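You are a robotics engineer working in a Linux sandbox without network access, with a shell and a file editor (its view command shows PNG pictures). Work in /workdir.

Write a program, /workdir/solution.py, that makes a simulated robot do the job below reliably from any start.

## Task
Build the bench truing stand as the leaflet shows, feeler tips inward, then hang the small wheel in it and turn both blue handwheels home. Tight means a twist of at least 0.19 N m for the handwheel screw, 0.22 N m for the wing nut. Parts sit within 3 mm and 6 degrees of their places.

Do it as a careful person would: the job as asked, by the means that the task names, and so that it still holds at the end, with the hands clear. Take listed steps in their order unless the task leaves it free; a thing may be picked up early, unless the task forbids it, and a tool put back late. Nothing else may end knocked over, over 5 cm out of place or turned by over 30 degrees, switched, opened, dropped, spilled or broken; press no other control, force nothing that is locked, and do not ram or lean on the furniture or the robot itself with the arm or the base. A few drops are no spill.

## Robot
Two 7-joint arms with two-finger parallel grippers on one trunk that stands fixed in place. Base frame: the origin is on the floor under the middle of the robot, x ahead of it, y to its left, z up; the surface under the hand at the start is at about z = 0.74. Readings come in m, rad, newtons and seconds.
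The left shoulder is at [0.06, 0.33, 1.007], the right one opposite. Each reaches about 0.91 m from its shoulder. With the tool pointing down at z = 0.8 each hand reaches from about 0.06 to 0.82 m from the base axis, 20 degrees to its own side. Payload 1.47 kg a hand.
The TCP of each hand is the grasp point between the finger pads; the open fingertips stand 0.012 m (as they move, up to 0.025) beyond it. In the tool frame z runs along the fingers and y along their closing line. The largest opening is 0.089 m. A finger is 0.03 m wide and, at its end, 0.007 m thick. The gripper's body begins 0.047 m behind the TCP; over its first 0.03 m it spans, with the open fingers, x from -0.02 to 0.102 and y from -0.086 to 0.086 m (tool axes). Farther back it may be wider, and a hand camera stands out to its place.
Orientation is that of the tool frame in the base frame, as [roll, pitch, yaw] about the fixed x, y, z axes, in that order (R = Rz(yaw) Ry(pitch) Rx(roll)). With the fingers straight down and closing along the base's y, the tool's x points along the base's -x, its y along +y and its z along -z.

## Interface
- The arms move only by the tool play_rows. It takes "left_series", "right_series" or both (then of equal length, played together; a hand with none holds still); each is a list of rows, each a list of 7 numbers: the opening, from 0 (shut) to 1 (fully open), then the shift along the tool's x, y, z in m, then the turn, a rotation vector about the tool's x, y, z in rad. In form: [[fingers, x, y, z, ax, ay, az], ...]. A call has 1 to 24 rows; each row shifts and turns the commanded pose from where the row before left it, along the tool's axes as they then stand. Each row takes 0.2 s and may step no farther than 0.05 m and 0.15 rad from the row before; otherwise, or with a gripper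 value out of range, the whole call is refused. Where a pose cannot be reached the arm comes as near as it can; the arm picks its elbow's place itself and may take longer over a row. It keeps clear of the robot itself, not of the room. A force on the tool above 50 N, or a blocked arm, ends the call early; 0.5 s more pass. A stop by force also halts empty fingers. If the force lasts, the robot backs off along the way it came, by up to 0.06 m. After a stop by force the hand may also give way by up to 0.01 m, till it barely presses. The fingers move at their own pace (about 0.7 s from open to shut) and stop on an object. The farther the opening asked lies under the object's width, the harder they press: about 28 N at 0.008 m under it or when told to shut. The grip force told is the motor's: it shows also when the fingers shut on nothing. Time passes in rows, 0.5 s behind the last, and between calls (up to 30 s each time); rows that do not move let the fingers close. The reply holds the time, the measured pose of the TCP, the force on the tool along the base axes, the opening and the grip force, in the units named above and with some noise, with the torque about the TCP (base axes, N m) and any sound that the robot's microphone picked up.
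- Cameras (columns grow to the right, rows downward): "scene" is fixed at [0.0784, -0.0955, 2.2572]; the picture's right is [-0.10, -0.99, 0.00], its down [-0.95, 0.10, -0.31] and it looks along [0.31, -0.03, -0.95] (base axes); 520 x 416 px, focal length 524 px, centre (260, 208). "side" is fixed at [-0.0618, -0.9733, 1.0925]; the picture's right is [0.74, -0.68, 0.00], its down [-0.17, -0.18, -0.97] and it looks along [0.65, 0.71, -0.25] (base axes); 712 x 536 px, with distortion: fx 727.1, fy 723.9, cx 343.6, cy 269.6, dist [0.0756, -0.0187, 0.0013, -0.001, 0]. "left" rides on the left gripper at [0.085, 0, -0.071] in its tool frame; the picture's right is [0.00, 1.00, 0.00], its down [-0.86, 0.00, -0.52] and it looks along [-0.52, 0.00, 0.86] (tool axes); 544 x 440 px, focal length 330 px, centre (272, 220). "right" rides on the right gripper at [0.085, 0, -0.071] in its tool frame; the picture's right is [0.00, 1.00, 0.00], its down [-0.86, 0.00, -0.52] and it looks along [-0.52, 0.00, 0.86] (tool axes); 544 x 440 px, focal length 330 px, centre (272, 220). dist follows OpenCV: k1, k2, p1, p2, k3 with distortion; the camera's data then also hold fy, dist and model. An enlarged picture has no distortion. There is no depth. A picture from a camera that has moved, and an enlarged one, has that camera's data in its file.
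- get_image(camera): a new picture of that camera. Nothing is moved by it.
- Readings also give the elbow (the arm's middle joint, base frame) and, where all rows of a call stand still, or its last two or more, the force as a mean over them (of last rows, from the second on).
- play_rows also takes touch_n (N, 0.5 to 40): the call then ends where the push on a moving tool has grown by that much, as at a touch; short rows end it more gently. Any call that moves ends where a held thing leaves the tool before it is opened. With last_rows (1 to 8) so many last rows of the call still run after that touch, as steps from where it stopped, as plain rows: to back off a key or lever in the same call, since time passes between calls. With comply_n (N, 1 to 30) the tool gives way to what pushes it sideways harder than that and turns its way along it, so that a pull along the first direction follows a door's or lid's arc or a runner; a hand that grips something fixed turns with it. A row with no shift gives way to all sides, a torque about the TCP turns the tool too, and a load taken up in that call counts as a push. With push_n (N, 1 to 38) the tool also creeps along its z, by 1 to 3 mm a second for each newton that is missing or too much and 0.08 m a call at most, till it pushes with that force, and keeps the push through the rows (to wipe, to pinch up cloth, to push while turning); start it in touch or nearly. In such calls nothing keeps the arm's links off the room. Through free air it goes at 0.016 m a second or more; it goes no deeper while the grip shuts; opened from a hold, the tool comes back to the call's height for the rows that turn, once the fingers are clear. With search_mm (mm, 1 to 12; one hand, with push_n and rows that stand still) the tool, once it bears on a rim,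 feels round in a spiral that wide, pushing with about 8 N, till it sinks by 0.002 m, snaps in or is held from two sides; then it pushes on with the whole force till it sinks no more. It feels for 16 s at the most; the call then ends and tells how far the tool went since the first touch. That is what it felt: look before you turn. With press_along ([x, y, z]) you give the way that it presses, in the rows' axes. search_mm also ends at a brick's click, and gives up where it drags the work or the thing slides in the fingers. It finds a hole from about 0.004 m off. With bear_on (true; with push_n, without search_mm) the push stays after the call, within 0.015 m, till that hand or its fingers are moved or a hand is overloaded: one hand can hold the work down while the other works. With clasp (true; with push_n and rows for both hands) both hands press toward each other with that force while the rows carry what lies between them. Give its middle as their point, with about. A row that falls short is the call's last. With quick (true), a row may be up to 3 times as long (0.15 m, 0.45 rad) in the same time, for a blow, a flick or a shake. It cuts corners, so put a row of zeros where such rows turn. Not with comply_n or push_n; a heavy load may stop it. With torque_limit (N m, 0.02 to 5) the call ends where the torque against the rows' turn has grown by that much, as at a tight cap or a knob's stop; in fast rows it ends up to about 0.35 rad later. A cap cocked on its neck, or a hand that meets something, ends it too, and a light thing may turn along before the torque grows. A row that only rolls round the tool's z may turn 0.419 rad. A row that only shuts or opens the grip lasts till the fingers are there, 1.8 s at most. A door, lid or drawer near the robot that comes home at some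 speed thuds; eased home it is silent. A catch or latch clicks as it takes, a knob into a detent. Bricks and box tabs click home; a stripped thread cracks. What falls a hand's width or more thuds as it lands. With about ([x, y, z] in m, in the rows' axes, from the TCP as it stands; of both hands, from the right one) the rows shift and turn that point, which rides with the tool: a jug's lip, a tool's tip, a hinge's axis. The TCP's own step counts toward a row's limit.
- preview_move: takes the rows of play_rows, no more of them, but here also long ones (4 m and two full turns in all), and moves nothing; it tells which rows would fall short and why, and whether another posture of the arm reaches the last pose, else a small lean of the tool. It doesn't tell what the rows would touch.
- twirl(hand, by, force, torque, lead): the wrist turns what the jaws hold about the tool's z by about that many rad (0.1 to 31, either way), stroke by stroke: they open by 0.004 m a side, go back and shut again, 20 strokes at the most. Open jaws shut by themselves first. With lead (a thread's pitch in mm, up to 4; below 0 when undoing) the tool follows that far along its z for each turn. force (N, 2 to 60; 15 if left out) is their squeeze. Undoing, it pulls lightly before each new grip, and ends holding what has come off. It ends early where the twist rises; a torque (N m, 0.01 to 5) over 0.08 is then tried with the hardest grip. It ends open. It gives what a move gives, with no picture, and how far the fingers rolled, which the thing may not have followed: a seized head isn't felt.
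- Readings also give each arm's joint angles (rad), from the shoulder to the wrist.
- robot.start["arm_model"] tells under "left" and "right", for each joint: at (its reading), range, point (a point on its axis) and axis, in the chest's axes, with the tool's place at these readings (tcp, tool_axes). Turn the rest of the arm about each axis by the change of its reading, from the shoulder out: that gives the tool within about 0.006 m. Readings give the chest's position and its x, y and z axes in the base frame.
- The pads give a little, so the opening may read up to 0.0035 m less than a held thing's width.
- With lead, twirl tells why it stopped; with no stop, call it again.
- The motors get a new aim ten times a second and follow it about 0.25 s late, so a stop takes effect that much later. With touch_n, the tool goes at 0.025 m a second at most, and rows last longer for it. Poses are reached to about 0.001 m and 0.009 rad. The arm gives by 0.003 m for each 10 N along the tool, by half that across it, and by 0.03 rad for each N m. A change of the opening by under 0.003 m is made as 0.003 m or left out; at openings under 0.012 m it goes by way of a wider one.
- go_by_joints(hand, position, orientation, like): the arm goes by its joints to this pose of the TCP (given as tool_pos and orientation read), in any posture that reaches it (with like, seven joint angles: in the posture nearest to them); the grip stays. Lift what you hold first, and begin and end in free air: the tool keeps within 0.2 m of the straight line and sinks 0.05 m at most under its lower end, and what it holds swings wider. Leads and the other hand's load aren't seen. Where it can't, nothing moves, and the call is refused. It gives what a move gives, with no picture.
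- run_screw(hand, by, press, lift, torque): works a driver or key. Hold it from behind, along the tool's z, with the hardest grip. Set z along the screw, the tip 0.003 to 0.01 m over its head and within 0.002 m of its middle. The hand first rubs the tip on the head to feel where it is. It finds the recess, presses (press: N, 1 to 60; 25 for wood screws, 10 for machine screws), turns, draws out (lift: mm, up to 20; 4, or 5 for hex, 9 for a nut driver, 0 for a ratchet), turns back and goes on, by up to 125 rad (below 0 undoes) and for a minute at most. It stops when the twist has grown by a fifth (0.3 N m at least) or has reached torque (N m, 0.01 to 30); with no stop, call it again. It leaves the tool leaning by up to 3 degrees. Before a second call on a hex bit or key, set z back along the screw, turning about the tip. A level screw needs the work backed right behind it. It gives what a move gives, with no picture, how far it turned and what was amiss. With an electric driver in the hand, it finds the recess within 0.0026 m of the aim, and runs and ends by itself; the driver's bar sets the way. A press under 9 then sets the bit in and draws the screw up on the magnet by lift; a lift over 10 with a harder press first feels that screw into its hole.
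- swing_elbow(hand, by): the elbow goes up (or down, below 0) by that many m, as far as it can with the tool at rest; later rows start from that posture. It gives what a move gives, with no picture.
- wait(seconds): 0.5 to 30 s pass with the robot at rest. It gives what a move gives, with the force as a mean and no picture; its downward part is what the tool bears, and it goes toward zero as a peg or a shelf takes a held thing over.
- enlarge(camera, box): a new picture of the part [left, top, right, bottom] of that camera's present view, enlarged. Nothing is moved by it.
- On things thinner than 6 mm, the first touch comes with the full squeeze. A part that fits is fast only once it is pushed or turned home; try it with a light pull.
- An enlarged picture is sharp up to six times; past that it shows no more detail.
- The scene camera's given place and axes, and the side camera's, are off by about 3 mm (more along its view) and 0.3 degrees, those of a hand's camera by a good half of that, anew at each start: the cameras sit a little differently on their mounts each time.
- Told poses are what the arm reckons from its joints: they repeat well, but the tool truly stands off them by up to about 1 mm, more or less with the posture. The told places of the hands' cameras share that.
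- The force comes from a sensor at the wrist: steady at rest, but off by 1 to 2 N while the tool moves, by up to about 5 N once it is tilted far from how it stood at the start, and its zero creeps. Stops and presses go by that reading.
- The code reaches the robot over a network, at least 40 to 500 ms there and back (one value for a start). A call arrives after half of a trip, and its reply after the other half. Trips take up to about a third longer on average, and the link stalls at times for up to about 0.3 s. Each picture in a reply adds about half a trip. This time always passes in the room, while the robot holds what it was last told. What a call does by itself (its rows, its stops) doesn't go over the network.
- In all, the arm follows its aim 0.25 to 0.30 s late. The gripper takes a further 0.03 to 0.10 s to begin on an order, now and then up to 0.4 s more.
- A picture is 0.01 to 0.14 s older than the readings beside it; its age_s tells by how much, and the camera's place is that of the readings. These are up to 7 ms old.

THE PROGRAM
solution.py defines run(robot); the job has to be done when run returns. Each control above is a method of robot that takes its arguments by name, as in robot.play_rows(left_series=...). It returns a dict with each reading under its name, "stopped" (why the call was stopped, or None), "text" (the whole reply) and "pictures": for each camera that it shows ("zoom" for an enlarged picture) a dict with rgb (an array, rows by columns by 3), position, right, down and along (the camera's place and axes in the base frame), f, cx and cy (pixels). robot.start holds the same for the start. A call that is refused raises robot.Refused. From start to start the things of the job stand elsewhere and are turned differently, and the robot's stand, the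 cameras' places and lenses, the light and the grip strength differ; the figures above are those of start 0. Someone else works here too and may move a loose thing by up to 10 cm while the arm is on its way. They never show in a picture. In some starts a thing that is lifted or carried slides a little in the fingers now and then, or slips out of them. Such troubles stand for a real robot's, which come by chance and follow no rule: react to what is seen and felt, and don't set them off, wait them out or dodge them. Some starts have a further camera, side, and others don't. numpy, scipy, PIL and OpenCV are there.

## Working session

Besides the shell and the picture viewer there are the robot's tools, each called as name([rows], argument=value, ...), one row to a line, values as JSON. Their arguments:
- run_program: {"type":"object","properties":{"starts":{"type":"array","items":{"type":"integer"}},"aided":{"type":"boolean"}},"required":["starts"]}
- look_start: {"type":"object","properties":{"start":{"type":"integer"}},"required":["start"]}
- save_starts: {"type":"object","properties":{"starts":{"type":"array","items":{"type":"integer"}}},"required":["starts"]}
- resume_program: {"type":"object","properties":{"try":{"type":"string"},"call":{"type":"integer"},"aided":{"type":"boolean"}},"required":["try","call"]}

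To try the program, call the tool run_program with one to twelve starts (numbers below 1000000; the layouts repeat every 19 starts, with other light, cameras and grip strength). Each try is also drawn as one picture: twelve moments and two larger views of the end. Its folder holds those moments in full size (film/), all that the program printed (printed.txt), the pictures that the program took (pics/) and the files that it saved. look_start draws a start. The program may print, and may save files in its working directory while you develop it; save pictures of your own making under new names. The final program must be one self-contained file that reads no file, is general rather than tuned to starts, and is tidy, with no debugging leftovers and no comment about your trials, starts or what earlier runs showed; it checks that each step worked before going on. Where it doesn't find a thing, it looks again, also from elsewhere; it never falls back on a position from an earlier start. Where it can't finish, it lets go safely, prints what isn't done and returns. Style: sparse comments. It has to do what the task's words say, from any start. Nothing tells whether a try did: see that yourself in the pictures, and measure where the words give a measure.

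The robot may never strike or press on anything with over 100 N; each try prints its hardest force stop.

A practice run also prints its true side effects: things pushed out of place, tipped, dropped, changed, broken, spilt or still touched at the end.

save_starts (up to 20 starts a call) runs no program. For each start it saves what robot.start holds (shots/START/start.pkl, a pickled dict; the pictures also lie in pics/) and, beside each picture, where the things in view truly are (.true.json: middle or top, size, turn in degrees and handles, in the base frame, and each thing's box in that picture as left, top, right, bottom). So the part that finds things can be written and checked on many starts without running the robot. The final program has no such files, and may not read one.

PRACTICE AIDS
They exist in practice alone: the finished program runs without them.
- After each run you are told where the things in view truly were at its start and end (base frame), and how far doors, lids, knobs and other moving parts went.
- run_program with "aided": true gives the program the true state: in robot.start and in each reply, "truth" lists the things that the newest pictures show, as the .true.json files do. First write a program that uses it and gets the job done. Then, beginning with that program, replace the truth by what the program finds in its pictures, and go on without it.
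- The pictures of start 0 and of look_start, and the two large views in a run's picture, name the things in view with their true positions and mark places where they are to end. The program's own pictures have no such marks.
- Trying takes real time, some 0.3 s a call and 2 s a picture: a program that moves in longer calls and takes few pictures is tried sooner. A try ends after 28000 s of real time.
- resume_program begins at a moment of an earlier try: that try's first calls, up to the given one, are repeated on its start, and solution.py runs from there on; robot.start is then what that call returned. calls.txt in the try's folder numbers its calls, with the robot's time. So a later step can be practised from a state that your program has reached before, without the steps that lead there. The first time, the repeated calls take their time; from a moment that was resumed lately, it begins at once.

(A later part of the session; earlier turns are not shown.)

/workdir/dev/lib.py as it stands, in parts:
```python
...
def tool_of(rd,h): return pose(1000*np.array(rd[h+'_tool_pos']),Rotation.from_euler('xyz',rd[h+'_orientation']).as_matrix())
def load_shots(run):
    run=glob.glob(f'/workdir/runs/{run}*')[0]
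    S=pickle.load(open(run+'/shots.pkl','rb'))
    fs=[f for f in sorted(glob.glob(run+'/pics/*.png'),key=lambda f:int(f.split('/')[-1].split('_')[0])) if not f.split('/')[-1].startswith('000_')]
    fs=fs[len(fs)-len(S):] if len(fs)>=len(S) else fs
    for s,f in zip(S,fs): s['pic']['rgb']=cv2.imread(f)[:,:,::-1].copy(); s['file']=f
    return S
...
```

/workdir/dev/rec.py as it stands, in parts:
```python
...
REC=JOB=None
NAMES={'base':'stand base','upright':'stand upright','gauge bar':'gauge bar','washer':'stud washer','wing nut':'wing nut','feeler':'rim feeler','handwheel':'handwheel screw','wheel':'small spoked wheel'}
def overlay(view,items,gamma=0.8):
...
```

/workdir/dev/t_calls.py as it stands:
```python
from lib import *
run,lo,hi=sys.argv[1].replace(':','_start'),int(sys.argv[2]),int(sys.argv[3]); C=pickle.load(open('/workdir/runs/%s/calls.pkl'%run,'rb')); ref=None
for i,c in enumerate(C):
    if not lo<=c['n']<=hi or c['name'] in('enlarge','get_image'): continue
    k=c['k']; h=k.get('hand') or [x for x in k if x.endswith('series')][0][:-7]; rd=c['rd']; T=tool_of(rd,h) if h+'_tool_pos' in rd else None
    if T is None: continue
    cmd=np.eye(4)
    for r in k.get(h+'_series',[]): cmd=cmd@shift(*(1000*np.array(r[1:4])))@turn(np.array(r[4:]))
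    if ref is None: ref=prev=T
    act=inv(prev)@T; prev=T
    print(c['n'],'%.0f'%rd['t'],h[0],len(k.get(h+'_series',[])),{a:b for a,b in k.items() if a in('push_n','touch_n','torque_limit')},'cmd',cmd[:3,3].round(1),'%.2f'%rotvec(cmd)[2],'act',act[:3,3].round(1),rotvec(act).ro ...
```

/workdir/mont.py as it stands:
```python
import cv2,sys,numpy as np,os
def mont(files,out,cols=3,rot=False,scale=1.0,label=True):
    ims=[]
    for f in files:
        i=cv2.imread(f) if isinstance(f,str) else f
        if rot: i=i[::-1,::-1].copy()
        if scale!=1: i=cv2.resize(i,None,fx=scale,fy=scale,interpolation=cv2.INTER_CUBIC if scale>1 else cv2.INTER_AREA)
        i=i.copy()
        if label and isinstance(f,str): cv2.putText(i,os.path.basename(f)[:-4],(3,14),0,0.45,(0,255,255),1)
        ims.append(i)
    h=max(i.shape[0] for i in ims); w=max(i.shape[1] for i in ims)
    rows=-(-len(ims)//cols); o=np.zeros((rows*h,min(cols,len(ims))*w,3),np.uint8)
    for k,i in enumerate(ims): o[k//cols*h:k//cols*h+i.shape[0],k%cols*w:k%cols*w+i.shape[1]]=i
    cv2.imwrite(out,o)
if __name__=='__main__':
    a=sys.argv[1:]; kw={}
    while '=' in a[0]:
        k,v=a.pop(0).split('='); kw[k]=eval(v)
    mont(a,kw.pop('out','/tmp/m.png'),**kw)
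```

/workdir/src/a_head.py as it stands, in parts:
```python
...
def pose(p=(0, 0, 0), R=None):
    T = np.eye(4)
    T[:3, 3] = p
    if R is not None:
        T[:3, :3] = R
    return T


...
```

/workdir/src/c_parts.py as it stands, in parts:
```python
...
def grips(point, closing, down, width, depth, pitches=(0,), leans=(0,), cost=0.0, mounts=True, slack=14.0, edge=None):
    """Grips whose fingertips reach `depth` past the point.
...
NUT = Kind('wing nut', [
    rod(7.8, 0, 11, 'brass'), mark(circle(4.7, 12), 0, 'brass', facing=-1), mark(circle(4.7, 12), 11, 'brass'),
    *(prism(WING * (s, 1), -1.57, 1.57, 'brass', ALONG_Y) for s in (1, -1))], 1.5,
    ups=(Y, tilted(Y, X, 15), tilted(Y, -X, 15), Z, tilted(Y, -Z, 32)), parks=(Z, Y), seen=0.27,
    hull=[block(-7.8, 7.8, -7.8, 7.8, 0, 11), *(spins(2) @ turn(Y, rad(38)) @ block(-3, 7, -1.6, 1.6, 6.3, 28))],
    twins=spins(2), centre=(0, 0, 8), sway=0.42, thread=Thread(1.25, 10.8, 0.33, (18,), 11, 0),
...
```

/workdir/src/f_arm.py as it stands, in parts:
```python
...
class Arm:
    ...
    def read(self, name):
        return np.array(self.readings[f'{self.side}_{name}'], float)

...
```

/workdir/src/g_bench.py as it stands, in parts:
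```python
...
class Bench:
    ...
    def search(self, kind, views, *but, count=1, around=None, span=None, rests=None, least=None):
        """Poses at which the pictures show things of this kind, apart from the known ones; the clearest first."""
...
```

```bash
cd /workdir && sed -n '134,152p' runs/048_start145/log.txt | cut -c1-200; cd dev; python3 t_calls.py 048:145 352 384 | cut -c1-190; cd ..; ls runs/048_start145/ov_03[0-9]*; ./mm 4 0.7 '048_start145/ov_03[1-9]*'
```

```text
[307 561s] === site 7
[307 561s] plan wing nut right 28 False
[313 572s] relocate wing nut 0.01 [0.52 0.04 0.  ] 0.23 ERR [-16.3 -49.   -0.1]
[313 572s] searched 0.01 [0.52 0.04 0.  ] ERR [-16.3 -49.   -0.1]
[334 602s] review base 0.70 []
[334 602s] review tray 0.82 []
[334 602s] review wheel 0.51 []
[334 602s] review handwheel 0.59 []
[334 602s] review handwheel 0.59 []
[334 602s] review wing nut 0.00 [([ 833., -291.,  748.])]
[334 602s] plan wing nut right 28 False
[338 630s] relocate wing nut 0.74 [-0.76 -1.48 -0.03] 1.18 ERR [ 0.7 -0.1 -0.2]
[350 647s] gripped wing nut 23.60 [-0.18 -0.57  0.53] [-1.  -0.8  1.8]
[352 649s] plan wing nut right 28 False
[354 656s] relocate wing nut 0.01 [ 0.02 -0.3   0.03] 0.03 ERR [-41.2  -3.4  -0.1]
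[354 656s] searched 0.01 [ 0.02 -0.3   0.03] ERR [-41.2  -3.4  -0.1]
[357 661s] seek wing nut [ 832. -292.  748.] [(([ 875., -289.,  748.]), ([0., 1., 0.]))]
[366 681s] drag False True [-55.   0.   0.] [-2.31  1.46 -0.17]
[372 693s] seek wing nut [ 820. -289.  748.] [(([ 878., -294.,  747.]), ([-0.  ,  0.85, -0.53]))]
352 649 r 4 {} cmd [  0.9  -0.6 -48.1] -0.02 act [0. 0. 0.] [0. 0. 0.] at [0. 0. 0.] F [ 0. -0.  0.] g47.6 [ 0.07  0.82 -0.02  1.52 -0.08  0.28  0.13] 
353 656 r 0 {} cmd [0. 0. 0.] 0.00 act [0.2 0.2 0.1] [-0.01 -0.    0.01] at [ 0.2 -0.2  0. ] F [ 0. -0. -0.] g47.6 [ 0.08  0.82 -0.03  1.52 -0.08  0.28  0.15] 
355 659 r 0 {} cmd [0. 0. 0.] 0.00 act [  35.9    3.  -133.6] [ 0.04  0.18 -0.07] at [-35.8  -2.2 133.6] F [ 0. -1. -0.] g47.6 [ 0.06  0.45 -0.01  1.83 -0.03  0.15  0.02] 
356 661 r 1 {} cmd [0. 0. 0.] 0.00 act [ 0.5  0.1 -0.8] [0. 0. 0.] at [-35.9  -2.3 134.5] F [ 0. -1. -1.] g88.8 [ 0.06  0.45 -0.01  1.83 -0.03  0.15  0.02] 
358 667 r 1 {} cmd [0. 0. 0.] 0.00 act [ 0.1  0.  -0.1] [0. 0. 0.] at [-35.9  -2.3 134.6] F [ 0. -1. -0.] g0.0 [ 0.06  0.45 -0.01  1.83 -0.03  0.15  0.02] 
359 670 r 0 {} cmd [0. 0. 0.] 0.00 act [-26.9 -21.  102.9] [-0.1  -0.47 -2.64] at [ 9.5 20.2 38.8] F [-1. -0. -0.] g0.0 [ 0.21  0.79 -0.12  1.46 -0.99  0.41 -1.61] 
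360 671 r 0 {} cmd [0. 0. 0.] 0.00 act [-0.5 14.3 41.2] [ 0.04  0.08 -0.03] at [42.5 19.3 10.3] F [-1. -0. -1.] g0.0 [ 0.19  0.98 -0.08  1.2  -0.75  0.53 -1.88] 
361 673 r 6 {'touch_n': 6} cmd [ 0.  0. 28.] 0.00 act [-0.2  0.3 29.2] [ 0. -0.  0.] at [ 58.9  10.1 -12. ] F [-1. -0.  0.] g0.0 [ 0.16  1.09 -0.07  1.07 -0.73  0.53 -1.91] 
362 674 r 1 {} cmd [-0.1  0.  -0.9] -0.00 act [ 0.1  0.3 -1.6] [-0. -0. -0.] at [ 58.1  10.9 -10.8] F [-1. -0. -0.] g0.0 [ 0.16  1.08 -0.07  1.08 -0.74  0.53 -1.91] 
363 675 r 1 {} cmd [-0.2 -0.3  0.7] -0.00 act [-0.7 -0.2  1. ] [0. 0. 0.] at [ 59.   10.2 -11.1] F [-1.  0. -0.] g0.0 [ 0.16  1.09 -0.07  1.07 -0.73  0.53 -1.91] 
364 676 r 1 {} cmd [ 0.5 -0.1 -0.3] -0.00 act [ 0.8 -0.2 -0.7] [ 0.    0.   -0.01] at [ 58.   10.6 -11.1] F [-1. -0.  0.] g0.0 [ 0.16  1.08 -0.07  1.08 -0.74  0.53 -1.92] 
365 680 r 17 {'touch_n': 2.5} cmd [ 3.9 -0.  24.6] -0.00 act [ 1.9  0.  18.6] [ 0. -0.  0.] at [ 67.1   5.3 -26.6] F [-1.  0.  2.] g0.0 [ 0.15  1.16 -0.06  0.99 -0.72  0.54 -1.94]  row 16 (r
366 681 r 5 {'touch_n': 2.5} cmd [1.  0.  6.5] 0.00 act [-0.   0.2  0.2] [-0. -0. -0.] at [ 67.3   5.4 -26.7] F [-2. -0.  2.] g0.0 [ 0.15  1.16 -0.06  0.98 -0.72  0.54 -1.94]  row 4 (right h
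367 686 r 19 {'push_n': 3.4} cmd [ 36.5 -27.5 -30.6] 0.00 act [ 45.4 -26.1 -17.7] [-0.   -0.01  0.  ] at [ 14.2   5.7 -42.2] F [ 2. -0.  4.] g0.0 [ 0.23  0.98 -0.19  1.36 -0.86  0.36 -1.71] 
368 687 r 5 {} cmd [  0.   0. -48.] 0.00 act [  3.1  -0.8 -45.8] [ 0.    0.01 -0.01] at [-14.1  20.9  -9.4] F [-1.  0. -0.] g0.0 [ 0.28  0.83 -0.2   1.52 -0.88  0.38 -1.67] 
369 689 r 0 {} cmd [0. 0. 0.] 0.00 act [ 12.7   7.4 -84.7] [-0.29  0.32  1.34] at [-66.2  59.3  47.2] F [ 0. -1. -0.] g0.0 [ 0.19  0.56 -0.11  1.96 -0.42 -0.11 -0.87] 
370 691 r 0 {} cmd [0. 0. 0.] 0.00 act [ -49.7   19.4 -111.1] [-0.25  0.24  1.3 ] at [-130.     0.   134.4] F [-0. -1. -1.] g0.0 [ 0.1   0.29 -0.02  2.38  0.05 -0.58 -0.06] 
371 693 r 1 {} cmd [0. 0. 0.] 0.00 act [0.  0.1 0.2] [-0.  0. -0.] at [-129.8   -0.1  134.3] F [-0. -1. -1.] g88.8 [ 0.1   0.29 -0.02  2.38  0.05 -0.58 -0.06] 
373 698 r 1 {} cmd [0. 0. 0.] 0.00 act [0. 0. 0.] [0. 0. 0.] at [-129.8   -0.1  134.3] F [-0. -1. -0.] g0.0 [ 0.1   0.29 -0.02  2.38  0.05 -0.58 -0.06] 
374 701 r 0 {} cmd [0. 0. 0.] 0.00 act [-53.9  80.9 103.8] [ 0.01 -0.33 -0.16] at [-61.  -80.2  39. ] F [-0. -0. -0.] g0.0 [-0.08  0.58  0.13  1.91  0.78 -0.11 -1.04] 
375 703 r 0 {} cmd [0. 0. 0.] 0.00 act [ 69.  -36.3  69.4] [ 0.37  0.35 -0.1 ] at [ 29.3 -29.3  26.3] F [ 1. -2. -0.] g0.0 [-0.21  0.88  0.24  1.41  1.63  0.39 -2.11] 
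376 704 r 0 {} cmd [0. 0. 0.] 0.00 act [-25.4   0.4  14.6] [-0.01  0.   -0.01] at [ 29.4 -29.5  -3. ] F [ 1. -1. -1.] g0.0 [-0.22  0.94  0.25  1.38  1.7   0.39 -2.21] 
377 706 r 6 {'touch_n': 6} cmd [ 0. -0. 28.] 0.00 act [-1.  -0.5 28.3] [ 0.  0. -0.] at [ 50.  -17.2 -18. ] F [ 1. -2. -0.] g0.0 [-0.17  1.04  0.23  1.25  1.65  0.37 -2.14] 
378 707 r 1 {} cmd [ 0.5  0.2 -0.5] 0.00 act [ 1.5 -0.1 -1. ] [ 0.   -0.    0.01] at [ 49.8 -17.2 -16.2] F [ 1. -1. -0.] g0.0 [-0.17  1.03  0.23  1.25  1.63  0.37 -2.12] 
379 708 r 1 {} cmd [-1.   0.3  0.6] -0.01 act [-1.2  0.8  1.2] [ 0.    0.   -0.01] at [ 50.6 -17.7 -17.8] F [ 1. -2. -0.] g0.0 [-0.17  1.04  0.23  1.24  1.63  0.38 -2.13] 
380 708 r 1 {} cmd [ 0.2 -0.6 -0.6] 0.01 act [-0.1 -0.6 -0.7] [-0.01 -0.    0.  ] at [ 49.7 -17.5 -17.5] F [ 1. -2. -0.] g0.0 [-0.17  1.04  0.23  1.25  1.65  0.37 -2.14] 
381 712 r 16 {'touch_n': 2.5} cmd [-5.2 -0.  23. ] -0.00 act [-5.4 -0.2 21.8] [0. 0. 0.] at [ 63.7  -9.3 -33.1] F [ 1. -2. -0.] g0.0 [-0.14  1.12  0.22  1.14  1.61  0.36 -2.09] 
382 717 r 19 {'push_n': 3.4} cmd [-23.8 -27.5 -41.2] 0.00 act [-33.9 -25.9 -34.3] [-0.  0. -0.] at [ 10.4 -10.1 -45.5] F [ 3. -2.  3.] g0.0 [-0.24  0.98  0.3   1.42  1.88  0.37 -2.44] 
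383 718 r 5 {} cmd [  0.   0. -48.] 0.00 act [ -4.1  -1.5 -47.2] [ 0.   -0.01  0.  ] at [-27.7 -30.1 -25.6] F [ 1. -2. -0.] g0.0 [-0.31  0.84  0.3   1.62  1.92  0.41 -2.5 ] 
384 722 r 0 {} cmd [0. 0. 0.] 0.00 act [147.7  49.9 -88.9] [-0.17 -0.43  0.66] at [ -5.1 -74.5 146.8] F [ 1. -0. -0.] g0.0 [-0.14  0.61  0.03  1.4   0.49  0.69 -0.27] 
runs/048_start145/ov_0313_relocate.png
runs/048_start145/ov_0313_searched.png
runs/048_start145/ov_0338_relocate.png
runs/048_start145/ov_0354_relocate.png
runs/048_start145/ov_0354_searched.png
runs/048_start145/ov_0357_seek.png
runs/048_start145/ov_0372_seek.png
runs/048_start145/ov_0386_seek.png
runs/048_start145/ov_0389_relocate.png
['ov_0313_relocate.png', 'ov_0313_searched.png', 'ov_0338_relocate.png', 'ov_0354_relocate.png', 'ov_0354_searched.png', 'ov_0357_seek.png', 'ov_0372_seek.png', 'ov_0386_seek.png', 'ov_0389_relocate.png']
```

View /tmp/m.png

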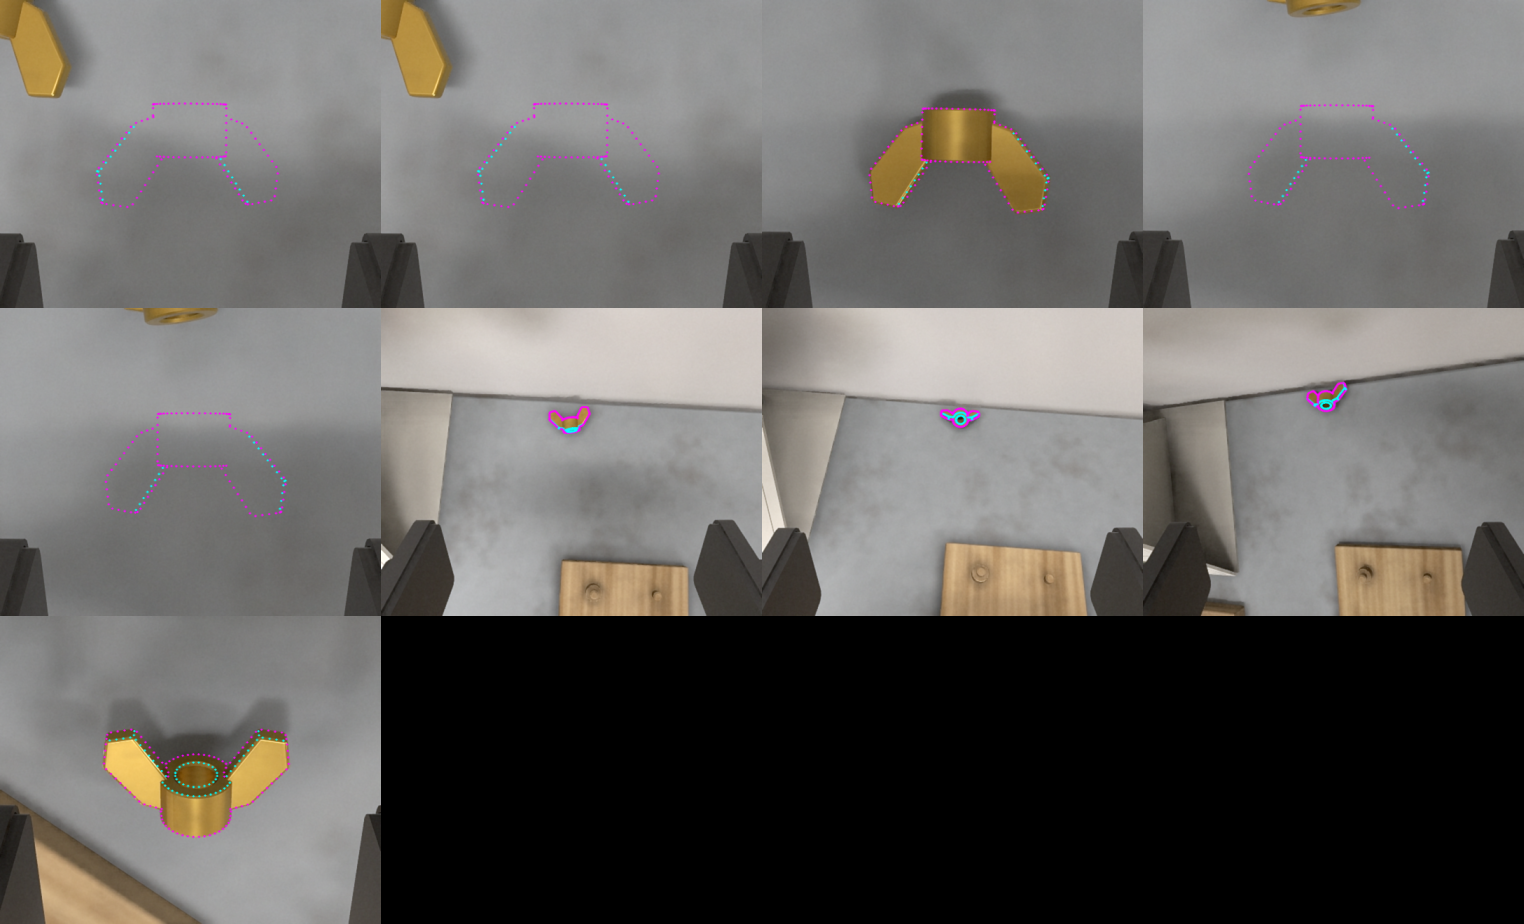

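```bash
cd /workdir/dev && cat > t_tmp.py <<'EOF'
from lib import *
import re,collections,glob
st=collections.defaultdict(list)
for f in sorted(glob.glob('/workdir/runs/0[34]*_start*/log.txt')):
    r=f.split('/')[-2]
    if r[:3] not in('038','039','041','048'): continue
    g=None
    for l in open(f):
        m=re.search(r'plan wing nut \w+ (\d+)',l)
        if m: g=int(m.group(1))
        m=re.search(r'\[(\d+) .*gripped wing nut ([\d.]+)',l)
        if m and g is not None:
            w=NUT.grips[g].width; ok=-min(4,.7*w)<float(m.group(2))-w<2.5
            st[g].append((ok,r[:3]+':'+r[9:]+'@'+m.group(1),float(m.group(2))))
for g in sorted(st):
    G=NUT.grips[g]; v=st[g]
    print(g,'w%.1f'%G.width,'z',G.pose[:3,2].round(2),'c%.1f'%G.cost,sum(o for o,_,_ in v),'/',len(v),[(n,x) for o,n,x in v if not o])
EOF
python3 t_tmp.py; cd ..; grep -h "drag " runs/04[18]_*/log.txt | cut -c1-120; grep -H "passed its limit" runs/0[34][1789]_*/log.txt | cut -c1-130
```

```text
0 w3.1 z [ 0.  0. -1.] c0.0 138 / 138 []
1 w3.1 z [ 0.  0. -1.] c0.0 1 / 1 []
2 w39.6 z [ 0. -1.  0.] c0.0 8 / 8 []
3 w39.6 z [ 0. -1.  0.] c0.0 100 / 101 [('038:61@356', 24.1)]
17 w39.6 z [ 0. -1.  0.] c1.0 2 / 2 []
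19 w39.6 z [ 0.   -0.98  0.17] c1.0 1 / 1 []
20 w39.6 z [ 0.   -0.98 -0.17] c1.0 1 / 1 []
21 w39.6 z [ 0.   -0.98 -0.17] c1.0 1 / 1 []
28 w39.6 z [ 0.   -0.87 -0.5 ] c1.0 4 / 9 [('038:65@299', 23.2), ('039:86@311', 23.6), ('041:103@372', 23.9), ('048:141@232', 23.2), ('048:145@350', 23.6)]
29 w39.6 z [ 0.   -0.87 -0.5 ] c1.0 30 / 32 [('038:61@624', 24.1), ('041:104@410', 23.4)]
30 w21.6 z [ 0. -1.  0.] c1.0 4 / 4 []
31 w21.6 z [ 0. -1.  0.] c1.0 1 / 1 []
40 w11.0 z [ 0. -1.  0.] c7.0 4 / 4 []
41 w11.0 z [ 0. -1.  0.] c7.0 4 / 5 [('038:61@450', 0.0)]
42 w11.0 z [ 0.   -0.98  0.17] c7.7 1 / 1 []
43 w11.0 z [ 0.   -0.98  0.17] c7.7 2 / 2 []
46 w34.4 z [-0.11 -0.98  0.14] c2.0 1 / 1 []
49 w34.4 z [ 0.11 -0.98 -0.14] c2.0 4 / 4 []
50 w34.4 z [-0.21 -0.94  0.27] c2.0 3 / 3 []
51 w34.4 z [-0.21 -0.94  0.27] c2.0 1 / 1 []
53 w34.4 z [ 0.21 -0.94 -0.27] c2.0 5 / 5 []
54 w34.4 z [-0.31 -0.87  0.39] c2.0 1 / 1 []
56 w34.4 z [ 0.31 -0.87 -0.39] c2.0 3 / 3 []
64 w34.4 z [-0.21 -0.94 -0.27] c2.0 3 / 4 [('048:149@228', 28.1)]
65 w34.4 z [-0.21 -0.94 -0.27] c2.0 0 / 1 [('039:86@399', 28.0)]
66 w34.4 z [ 0.21 -0.94  0.27] c2.0 1 / 1 []
67 w34.4 z [ 0.21 -0.94  0.27] c2.0 3 / 3 []
68 w34.4 z [-0.31 -0.87 -0.39] c2.0 0 / 1 [('039:86@328', 18.0)]
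69 w34.4 z [-0.31 -0.87 -0.39] c2.0 1 / 1 []
71 w34.4 z [ 0.31 -0.87  0.39] c2.0 0 / 2 [('038:61@533', 18.5), ('041:97@414', 18.3)]
72 w39.6 z [ 0.   -0.85  0.53] c3.0 1 / 1 []
80 w39.6 z [ 0.   -0.42 -0.91] c4.0 1 / 1 []
[423 799s] drag False True [ -0. -55.   0.] [ 0.1 -0.3  3.2]
[245 470s] drag False True [-55.   0.   0.] [ 0.86  0.06 -1.33]
[171 322s] drag False True [-27.5  -47.63   0.  ] [ 0.4  -0.49 -1.32]
[266 513s] drag False True [-47.63  27.5    0.  ] [-2.28 -1.21 -1.71]
[538 1098s] drag False True [ -0. -55.   0.] [-0.14  5.12 13.21]
[551 1122s] drag False True [-27.5  -47.63   0.  ] [ 0.09 -0.19 14.9 ]
[577 1181s] drag False True [-27.5  -47.63   0.  ] [ 0.54 -0.43  2.41]
[756 1541s] drag False True [-47.63 -27.5    0.  ] [-0.8  -1.72 -0.09]
[781 1596s] drag True False [ 0. 25.  0.] [ 0.14  0.19 -0.14]
[795 1625s] drag True False [ -0. -55.   0.] [-0.52  0.57  0.64]
[809 1651s] drag True False [-25.   0.   0.] [ 0.05  0.22 -0.22]
[819 1673s] drag True False [ -0. -25.   0.] [-0.24 -0.7  -0.06]
[839 1713s] drag True False [ -0. -55.   0.] [-0.36  0.68  0.69]
[855 1747s] drag True False [ 0. 25.  0.] [ 0.07 -0.56 -0.46]
[879 1792s] drag False True [ -0. -55.   0.] [-0.4  -0.54 10.58]
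[893 1820s] drag False True [ -0. -55.   0.] [ 0.4  -2.79  5.91]
[920 1872s] drag False True [ 0. 25.  0.] [-1.54 -0.13 -1.88]
[935 1902s] drag False True [-12.5   21.65   0.  ] [-2.39  2.02  0.01]
[950 1934s] drag True False [ -0. -25.   0.] [0.46 0.09 0.24]
[967 1965s] drag True False [ -0. -25.   0.] [-0.44 -0.5   0.21]
[987 2005s] drag True False [ -0. -55.   0.] [-1.61 -0.67  0.04]
[998 2029s] drag True False [ 0. 25.  0.] [-0.23 -0.34  0.51]
[1013 2062s] drag True False [-21.65  12.5    0.  ] [ 0.1  -0.91  0.25]
[1030 2097s] drag True False [-27.5   47.63   0.  ] [-0.4   0.11 -0.34]
[366 681s] drag False True [-55.   0.   0.] [-2.31  1.46 -0.17]
[381 712s] drag False False [-55.   0.   0.] [-1.23 -0.51 -5.74]
runs/031_start39/log.txt:[566 967s]   reply play_rows stopped in row 2 (left hand): the force on the tool passed its limit at 50 N
runs/031_start40/log.txt:[141 263s]   reply go_by_joints stopped (left hand): the force on the tool passed its limit at 50 N (the 
runs/031_start40/log.txt:[141 263s] TROUBLE the left arm did not arrive (stopped (left hand): the force on the tool passed its lim
runs/031_start40/log.txt:<run_path>.Trouble: the left arm did not arrive (stopped (left hand): the force on the tool passed its li
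runs/031_start42/log.txt:[218 363s]   reply play_rows stopped in row 1 (right hand): the force on the tool passed its limit at 50 
runs/031_start42/log.txt:[233 380s]   reply play_rows stopped in row 1 (right hand): the force on the tool passed its limit at 50 
runs/031_start42/log.txt:[248 398s]   reply play_rows stopped in row 1 (right hand): the force on the tool passed its limit at 50 
runs/031_start42/log.txt:[400 593s]   reply play_rows stopped in row 1 (right hand): the force on the tool passed its limit at 50 
runs/031_start43/log.txt:[483 701s]   reply play_rows stopped in row 1 (right hand): the force on the tool passed its limit at 50 
runs/031_start43/log.txt:[521 742s]   reply play_rows stopped in row 1 (right hand): the force on the tool passed its limit at 50 
runs/031_start43/log.txt:[565 800s]   reply play_rows stopped in row 1 (right hand): the force on the tool passed its limit at 50 
runs/031_start43/log.txt:[614 858s]   reply play_rows stopped in row 1 (right hand): the force on the tool passed its limit at 50 
runs/031_start43/log.txt:[665 914s]   reply play_rows stopped in row 1 (right hand): the force on the tool passed its limit at 50 
runs/031_start45/log.txt:[192 342s]   reply play_rows stopped in row 8 (right hand): the force on the tool passed its limit at 50 
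runs/031_start45/log.txt:[208 369s]   reply play_rows stopped in row 1 (left hand): the force on the tool passed its limit at 50 N
runs/037_start52/log.txt:[205 344s]   reply play_rows stopped in row 7 (right hand): the force on the tool passed its limit at 50 
runs/037_start52/log.txt:[224 374s]   reply play_rows stopped in row 1 (left hand): the force on the tool passed its limit at 50 N
runs/037_start52/log.txt:[325 583s]   reply play_rows stopped in row 6 (right hand): the force on the tool passed its limit at 50 
runs/037_start52/log.txt:[338 600s]   reply play_rows stopped in row 1 (right hand): the force on the tool passed its limit at 50 
runs/037_start54/log.txt:[224 355s]   reply play_rows stopped in row 1 (left hand): the force on the tool passed its limit at 50 N
runs/037_start56/log.txt:[356 731s]   reply play_rows stopped in row 1 (right hand): the force on the tool passed its limit at 50 
runs/037_start56/log.txt:[356 731s] TROUBLE the right arm did not arrive (stopped in row 1 (right hand): the force on the tool pas
runs/037_start56/log.txt:[434 883s]   reply play_rows stopped in row 1 (right hand): the force on the tool passed its limit at 50 
runs/038_start58/log.txt:[196 350s]   reply go_by_joints stopped (right hand): the force on the tool passed its limit at 50 N (the
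runs/038_start58/log.txt:[196 350s] TROUBLE the right arm did not arrive (stopped (right hand): the force on the tool passed its l
runs/038_start58/log.txt:[197 354s]   reply go_by_joints stopped (right hand): the force on the tool passed its limit at 50 N (the
runs/038_start58/log.txt:[197 354s] TROUBLE the right arm did not arrive (stopped (right hand): the force on the tool passed its l
runs/038_start58/log.txt:[198 357s]   reply go_by_joints stopped (right hand): the force on the tool passed its limit at 55 N (the
runs/038_start58/log.txt:[198 357s] TROUBLE the right arm did not arrive (stopped (right hand): the force on the tool passed its l
runs/038_start58/log.txt:[199 363s]   reply go_by_joints stopped (right hand): the force on the tool passed its limit at 74 N (the
runs/038_start58/log.txt:[199 363s] TROUBLE the right arm did not arrive (stopped (right hand): the force on the tool passed its l
runs/038_start58/log.txt:[200 370s]   reply go_by_joints stopped (right hand): the force on the tool passed its limit at 57 N (the
runs/038_start58/log.txt:[200 370s] TROUBLE the right arm did not arrive (stopped (right hand): the force on the tool passed its l
runs/038_start58/log.txt:[201 373s]   reply go_by_joints stopped (right hand): the force on the tool passed its limit at 51 N (the
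runs/038_start58/log.txt:[201 373s] TROUBLE the right arm did not arrive (stopped (right hand): the force on the tool passed its l
runs/038_start60/log.txt:[219 418s]   reply play_rows stopped in row 1 (right hand): the force on the tool passed its limit at 50 
runs/038_start61/log.txt:[377 692s]   reply play_rows stopped in row 3 (left hand): the force on the tool passed its limit at 50 N
runs/038_start61/log.txt:[377 692s] TROUBLE the left arm did not arrive (stopped in row 3 (left hand): the force on the tool passe
runs/038_start61/log.txt:[383 702s]   reply play_rows stopped in row 2 (left hand): the force on the tool passed its limit at 50 N
runs/038_start61/log.txt:[383 702s] TROUBLE the left arm did not arrive (stopped in row 2 (left hand): the force on the tool passe
runs/038_start62/log.txt:[370 690s]   reply play_rows stopped in row 6 (right hand): the force on the tool passed its limit at 50 
runs/038_start62/log.txt:[411 751s]   reply play_rows stopped in row 1 (right hand): the force on the tool passed its limit at 50 
runs/038_start69/log.txt:[220 352s]   reply play_rows stopped in row 1 (right hand): the force on the tool passed its limit at 50 
runs/038_start73/log.txt:[211 399s]   reply play_rows stopped in row 1 (left hand): the force on the tool passed its limit at 50 N
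runs/041_start111/log.txt:[430 822s]   reply play_rows stopped in row 1 (right hand): the force on the tool passed its limit at 50
runs/048_start145/log.txt:[213 373s]   reply play_rows stopped in row 7 (right hand): the force on the tool passed its limit at 50
```

```bash
cd /workdir/dev && cat > t_tmp.py <<'EOF'
from lib import *
import re,collections,glob
for f in sorted(glob.glob('/workdir/runs/0[34]*_start*/log.txt')):
    r=f.split('/')[-2]
    if r[:3] not in('038','039','041','048'): continue
    g=None; L=open(f).read().split('\n'); C=None
    for i,l in enumerate(L):
        m=re.search(r'plan wing nut \w+ (\d+)',l)
        if m: g=int(m.group(1))
        m=re.search(r'\[(\d+) .*gripped wing nut ([\d.]+) \[([^\]]*)\] \[([^\]]*)\]',l)
        if m and g in (28,29):
            C=C or {c['n']:c for c in pickle.load(open(f.replace('log.txt','calls.pkl'),'rb'))}
            n=int(m.group(1)); c=C.get(n)
            if not c: continue
            h=[x for x in c['k'] if x.endswith('series')][0][:-7]; T=tool_of(c['rd'],h)
            print(r[:3]+':'+r[9:]+'@'+m.group(1),g,m.group(2),'dz',m.group(3).split()[-1],'F',m.group(4).split()[-1],'at',T[:3,3].round(1),'g %.1f'%(1000*C[n-1]['rd'][h+'_finger_gap']),'MISS' if float(m.group(2))<35 else '')
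EOF
python3 t_tmp.py; python3 t_calls.py 048:145 337 351 | cut -c1-150
```

```text
038:60@413 29 39.90 dz -1.93 F 2.2 at [ 448.9 -518.7  768.4] g 47.7 
038:61@624 29 24.10 dz -1.29 F 2.3 at [363.6 -39.6 789.6] g 47.7 MISS
038:61@722 29 40.00 dz -1.3 F 1.1 at [ 644.4 -371.4  769. ] g 48.1 
038:62@268 29 40.10 dz -1.56 F 1.2 at [ 435.2 -272.3  768.6] g 47.5 
038:62@513 29 40.10 dz -1.75 F 1.1 at [ 441.3 -496.6  768.4] g 47.5 
038:63@190 29 40.00 dz -0.29 F 0.5 at [ 480.9 -215.3  770.1] g 47.2 
038:65@299 28 23.20 dz -0.55 F 1.3 at [ 678.4 -363.7  769.6] g 48.1 MISS
038:69@319 28 40.00 dz -1.79 F -0.4 at [ 804.2 -340.   768.3] g 47.5 
038:76@185 29 40.20 dz -1.71 F 0.4 at [ 564.4 -396.2  768.5] g 47.6 
038:76@283 28 40.20 dz -1.32 F 3.2 at [ 773.  -422.4  768.9] g 48.0 
039:79@409 29 39.90 dz -1.74 F 0.5 at [ 446.5 -517.5  768.8] g 39.9 
039:81@220 29 40.00 dz -1.7 F 0.7 at [ 432.4 -271.1  768.4] g 40.0 
039:81@316 29 40.00 dz -1.51 F 0.4 at [ 439.9 -495.8  768.6] g 40.0 
039:82@192 29 40.00 dz -1.4 F 0.2 at [ 479.6 -213.2  768.8] g 40.0 
039:83@400 29 40.20 dz -1.95 F 0.8 at [ 681.4 -513.6  768.5] g 40.2 
039:86@311 28 23.60 dz -1.2 F 1.8 at [ 808.  -290.3  769.4] g 39.2 MISS
039:89@386 29 40.00 dz -1.4 F 1.5 at [ 453.9 -515.9  768.7] g 40.0 
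041:100@197 29 40.00 dz -1.49 F -0.4 at [ 433.8 -271.4  768.9] g 40.0 
041:100@430 29 40.00 dz -1.39 F -0.8 at [ 439.  -496.2  769. ] g 40.0 
041:102@439 29 40.00 dz -1.08 F 0.4 at [ 684.1 -510.8  769.2] g 40.0 
041:103@372 28 23.90 dz -1.38 F 3.4 at [ 678.2 -363.3  769.1] g 40.0 MISS
041:103@545 29 40.00 dz -2.27 F -0.4 at [ 354.5 -476.5  768.2] g 40.0 
041:104@410 29 23.40 dz 0.2 F 0.7 at [ 507.1 -386.5  770.2] g 39.2 MISS
041:107@334 28 40.00 dz -1.78 F 0.4 at [ 804.1 -342.   768.4] g 40.0 
041:108@389 29 40.00 dz -1.7 F -0.2 at [ 455.2 -516.6  768.6] g 40.0 
041:108@482 29 40.00 dz -1.6 F 0. at [ 578.5 -510.4  768.7] g 40.0 
041:113@415 29 40.20 dz -1.6 F 2.8 at [ 652.  -415.7  768.5] g 40.2 
041:95@209 29 40.00 dz -1.14 F -0.3 at [ 563.9 -397.7  769.4] g 40.0 
041:95@304 28 40.00 dz -1.81 F 1.3 at [ 772.1 -424.2  768.7] g 40.0 
048:118@459 29 39.90 dz -2.66 F -0.6 at [ 642.1 -366.6  767.5] g 39.9 
048:140@455 29 40.00 dz -1.48 F 0.5 at [ 681.8 -513.5  768.5] g 40.0 
048:141@232 28 23.20 dz -0.84 F 0.9 at [ 678.6 -362.7  769.4] g 40.0 MISS
048:141@419 29 40.00 dz -1.57 F 1.2 at [ 354.4 -476.3  768.7] g 40.0 
048:144@444 29 40.00 dz -1.49 F 0. at [ 525.5 -463.6  768.7] g 40.0 
048:145@350 28 23.60 dz 0.53 F 1.8 at [ 822.5 -292.3  770.9] g 39.6 MISS
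048:146@345 29 40.00 dz -1.6 F -0.2 at [ 454.8 -517.4  768.8] g 40.0 
048:146@445 29 40.00 dz -2.18 F 0.1 at [ 579.  -509.3  768.2] g 40.0 
048:165@388 29 40.00 dz -2.25 F 1. at [ 454.1 -517.2  768.7] g 40.0 
048:165@490 29 40.00 dz -2.58 F 0.3 at [ 578.5 -510.2  768.4] g 40.0 
048:184@334 29 39.90 dz -1.7 F 2.8 at [ 455.4 -516.9  768.6] g 39.9 
048:184@436 29 39.90 dz -1.36 F 0.9 at [ 578.9 -510.1  768.9] g 39.9 
337 630 r 0 {} cmd [0. 0. 0.] 0.00 act [0. 0. 0.] [0. 0. 0.] at [0. 0. 0.] F [ 0. -0. -0.] g47.6 [ 0.06  0.82 -0.01  1.51 -0.08  0.29  0.13] 
339 633 r 7 {'touch_n': 6} cmd [-0.7  1.1 34.7] 0.02 act [-1.  -0.4 36.1] [-0.    0.    0.02] at [ 17.1   0.3 -31.8] F [ 0. -0. -1.] g47.2 [ 0.06  0.9
340 634 r 1 {} cmd [ 0.3  0.5 -1.2] -0.00 act [-0.3  1.7 -1.6] [-0.02  0.    0.  ] at [ 16.   -1.4 -30.6] F [ 0. -0. -0.] g47.6 [ 0.08  0.93 -0.04  1.
341 635 r 1 {} cmd [ 0.6 -1.2  0.4] -0.00 act [ 2.  -2.4 -0.2] [ 0.02 -0.   -0.  ] at [ 17.7   1.  -29.4] F [ 0. -0. -0.] g47.6 [ 0.06  0.94 -0.01  1.
342 636 r 1 {} cmd [-1.4  1.3  0.6] -0.00 act [-2.2  1.5  0.3] [-0.01  0.   -0.01] at [ 15.9  -0.5 -30.8] F [ 0. -0. -0.] g47.6 [ 0.07  0.93 -0.03  1.
343 638 r 7 {'touch_n': 4} cmd [ 0.  -0.1 12.9] 0.00 act [-0.1  0.5 12.7] [ 0. -0. -0.] at [ 22.2  -1.2 -41.8] F [ 0. -0. -0.] g47.6 [ 0.07  0.98 -0.0
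344 639 r 1 {} cmd [ 0.8 -1.   0.5] 0.01 act [ 0.8 -1.4  0.7] [-0.   -0.    0.01] at [ 23.3   0.2 -42. ] F [ 0. -0. -0.] g47.6 [ 0.08  0.98 -0.04  1.3
345 640 r 1 {} cmd [-0.   0.4 -0.2] -0.00 act [ 0.1 -0.4  0. ] [ 0.02 -0.   -0.  ] at [ 23.4   0.6 -42. ] F [ 0. -0. -0.] g47.6 [ 0.06  0.98 -0.01  1.
346 641 r 1 {} cmd [-0.1  0.8 -0.3] -0.00 act [-0.3  1.8 -0.4] [-0.01  0.    0.  ] at [ 22.9  -1.2 -41.8] F [-0. -0. -0.] g47.6 [ 0.08  0.98 -0.04  1.
347 642 r 8 {'touch_n': 2} cmd [-3.  -0.   5.2] 0.00 act [-0.3 -0.2  1.1] [0. 0. 0.] at [ 23.2  -1.  -42.9] F [-0. -0.  0.] g47.6 [ 0.07  0.98 -0.03  
348 644 r 7 {'touch_n': 2} cmd [-2.5 -0.   4.3] 0.00 act [-0.1 -0.1  0. ] [ 0. -0. -0.] at [ 23.1  -0.9 -43. ] F [-0. -0.  0.] g47.6 [ 0.07  0.98 -0.0
349 646 r 3 {} cmd [ 0.3  0.  -0.6] 0.00 act [ 0.3  0.1 -1. ] [-0.  0.  0.] at [ 22.9  -1.  -42. ] F [-0. -0. -0.] g39.6 [ 0.07  0.98 -0.03  1.35 -0.0
350 647 r 1 {} cmd [0. 0. 0.] 0.00 act [ 0.4 -0.2 -0.6] [ 0. -0. -0.] at [ 23.   -0.8 -41.3] F [-1. -1.  2.] g23.6 [ 0.07  0.98 -0.03  1.35 -0.07  0.2
351 648 r 1 {} cmd [0. 0. 0.] 0.00 act [-0.9  0.1  1. ] [0. 0. 0.] at [ 22.7  -0.9 -42.6] F [ 0. -0. -0.] g47.6 [ 0.07  0.98 -0.03  1.35 -0.07  0.29  
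```

```bash
cd /workdir/dev && cat > t_tmp.py <<'EOF'
from lib import *
import re,glob
first=True
for f in sorted(glob.glob('/workdir/runs/048_start*/shots.pkl')):
    S=pickle.load(open(f,'rb')); L=open(f.replace('shots.pkl','log.txt')).read()
    at={int(k):int(n) for n,k in re.findall(r'\[(\d+) \S+\] === site (\d+)',L)}
    out=[]
    for k in (3,6,8,9,11,13):
        if k not in at: continue
        for s in S:
            t={x['name']:x for x in s['truth'] or []}
            if s['n']>=at[k]-1 and 'gauge bar' in t and 'stand base' in t:
                if first: print(t['gauge bar']); first=False
                key=[a for a in t['gauge bar'] if 'turn' in a or 'yaw' in a][0]
                out.append('%d:%+.1f'%(k,t['gauge bar'][key]-t['stand base'][key])); break
    print(f.split('/')[-2],*out)
EOF
python3 t_tmp.py; cd ..; ./lg 048:141 700 1060 200 | grep -v "^[0-9]* relocate" | head -50
```

```text
{'name': 'gauge bar', 'centre': [0.379, 0.111, 0.777], 'size': [0.092, 0.108, 0.022], 'yaw': -91.0, 'tilt': 0, 'foot_top_z': [0.766, 0.788]}
048_start118 3:-1.0 6:-1.0 8:-1.0 9:-1.0 11:-1.0 13:-1.0
048_start131 3:-1.0 6:-1.0 8:-1.0 9:-1.0 11:-1.0 13:-1.0
048_start135 3:+0.0 6:+0.0 8:+0.0 9:+0.0 11:+0.0 13:+0.0
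048_start140 3:+0.0 6:+0.0 8:+0.0 9:+0.0 11:+0.0 13:+0.0
048_start141 3:+0.0 6:+0.0 8:+0.0 9:+0.0 11:+0.0 13:+0.0
048_start144 3:+0.0 6:+0.0 8:+0.0 9:+0.0 11:+0.0 13:+0.0
048_start145 3:+0.0 6:+0.0 8:+0.0
048_start146 3:+0.0 6:+0.0 8:+0.0 9:+0.0 11:+0.0 13:+0.0
048_start149 3:+0.0 6:+0.0 8:+0.0 9:+0.0 11:+0.0 13:+0.0
048_start151 3:+0.0 6:+0.0 8:+0.0 9:+0.0 11:+0.0 13:+0.0
048_start165 3:-1.0 6:-1.0 8:-1.0 9:-1.0 11:-1.0 13:-1.0
048_start184 3:+0.0 6:+0.0 8:+0.0 9:+0.0 11:+0.0 13:+0.0

705 gripped feeler 10.10 (0.3 -0 0.3) (0 1 0.3); 
706 tip -1.00 2.09; 
711 held 0.78 0.71 (-0.4 0.3 0) (0.2 -0.3 -0.2); stand 0.62 (-0.1 1.8 -0.2) 0.32; aim (-0.5 2.1 0.3) ERR (0.2 1.5 0.1) B (0.2 1 0.8); 
713 held 0.84 0.77 (-0.3 -0 -0.1) (0.2 0.2 -0); stand 0.63 (-0.2 0 0.2) -0.05; aim (-0.3 0.3 0.5) ERR (0.1 0.5 -0.5) B (-0 1 1.2); 
719 in 13.41 (0.2 0.6 13.4) (-0.9 0.6 1); 
720 row 2 (right hand): sank; felt -0.09 (-0.3 0.5 -0.1) (-0.2 0.8 1); 
723 stand 0.58 (-0.1 0 0.5) -0.04; mounted 0.66 1.36 0.00 (-0.4 2.2 3.1) 1.09 ERR (-0.4 1.8 3.4); === site 10; plan feeler right 5 True; 
734 gripped feeler 10.10 (0.2 -0.6 0.8) (0.1 0.7 1); 
735 tip 1.00 1.08; 
739 reply go_by_joints stopped (right hand): the held thing left the tool; TROUBLE the feeler has left the fingers; === site trouble; 
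743 seek feeler (360 12 875) [(((381 28 778)), ((-1 -0 0)))]; plan feeler right 20 False; 
756 drag False True (-47.6 -27.5 0) (-0.8 -1.7 -0.1); 
765 seek feeler (332 4 770) [(((381 31 772)), ((-1 0 0.2)))]; plan feeler left 19 False; 
781 drag True False (0 25 0) (0.1 0.2 -0.1); 
783 back off 40 (0 0 1) 2.65; 
787 seek feeler (381 56 772) [(((387 46 783)), ((1 0 -0)))]; 
795 drag True False (-0 -55 0) (-0.5 0.6 0.6); 
802 seek feeler (387 -9 783) [(((391 40 776)), ((-0 1 -0)))]; 
809 drag True False (-25 0 0) (0.1 0.2 -0.2); 
815 seek feeler (366 40 776) [(((378 43 776)), ((-0 -1 -0)))]; 
819 drag True False (-0 -25 0) (-0.2 -0.7 -0.1); 
828 seek feeler (378 18 776) [(((377 37 781)), ((0 1 0.2)))]; 
839 drag True False (-0 -55 0) (-0.4 0.7 0.7); 
846 seek feeler (377 -18 781) [(((382 31 783)), ((1 -0 0)))]; 
855 drag True False (0 25 0) (0.1 -0.6 -0.5); 
864 seek feeler (382 56 783) [(((390 36 772)), ((-1 -0 0.2)))]; TROUBLE no hand can bring the feeler to its place; === site trouble; 
867 seek feeler (390 36 772) [(((390 37 777)), ((1 -0 -0)))]; 
879 drag False True (-0 -55 0) (-0.4 -0.5 10.6); 
884 seek feeler (390 -18 777) [(((390 32 777)), ((1 -0 -0)))]; 
893 drag False True (-0 -55 0) (0.4 -2.8 5.9); 
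898 seek feeler (390 -23 777) [(((390 30 778)), ((-1 -0 0.2)))]; plan feeler left 19 False; 
904 gripped feeler 0.00 (-0.2 0 -0.3) (-0.2 -0.4 0.2); 
906 plan feeler left 19 False; 
920 drag False True (0 25 0) (-1.5 -0.1 -1.9); 
926 seek feeler (391 51 772) [(((392 45 783)), ((1 -0 -0)))]; 
935 drag False True (-12.5 21.6 0) (-2.4 2 0); 
941 seek feeler (379 66 783) [(((385 45 772)), ((-1 0 0.2)))]; TROUBLE no hand can bring the feeler to its place; === site trouble; 
943 seek feeler (385 45 772) [(((384 42 777)), ((1 0 -0)))]; 
950 drag True False (-0 -25 0) (0.5 0.1 0.2); 
959 seek feeler (384 17 777) [(((377 44 776)), ((-0 -1 -0)))]; 
967 drag True False (-0 -25 0) (-0.4 -0.5 0.2); 
977 seek feeler (377 19 776) [(((379 43 776)), ((-0 -1 -0)))]; 
987 drag True False (-0 -55 0) (-1.6 -0.7 0); 
994 seek feeler (379 -12 776) [(((387 39 777)), ((1 0 -0)))]; 
998 drag True False (0 25 0) (-0.2 -0.3 0.5); 
1000 back off 60 (0.2 0.3 0.9) 3.21; 
1005 seek feeler (387 64 777) [(((394 66 778)), ((-1 -0 0.1)))]; 
1013 drag True False (-21.6 12.5 0) (0.1 -0.9 0.2); 
1019 seek feeler (373 79 778) [(((385 64 782)), ((1 -0 -0)))]; 
```

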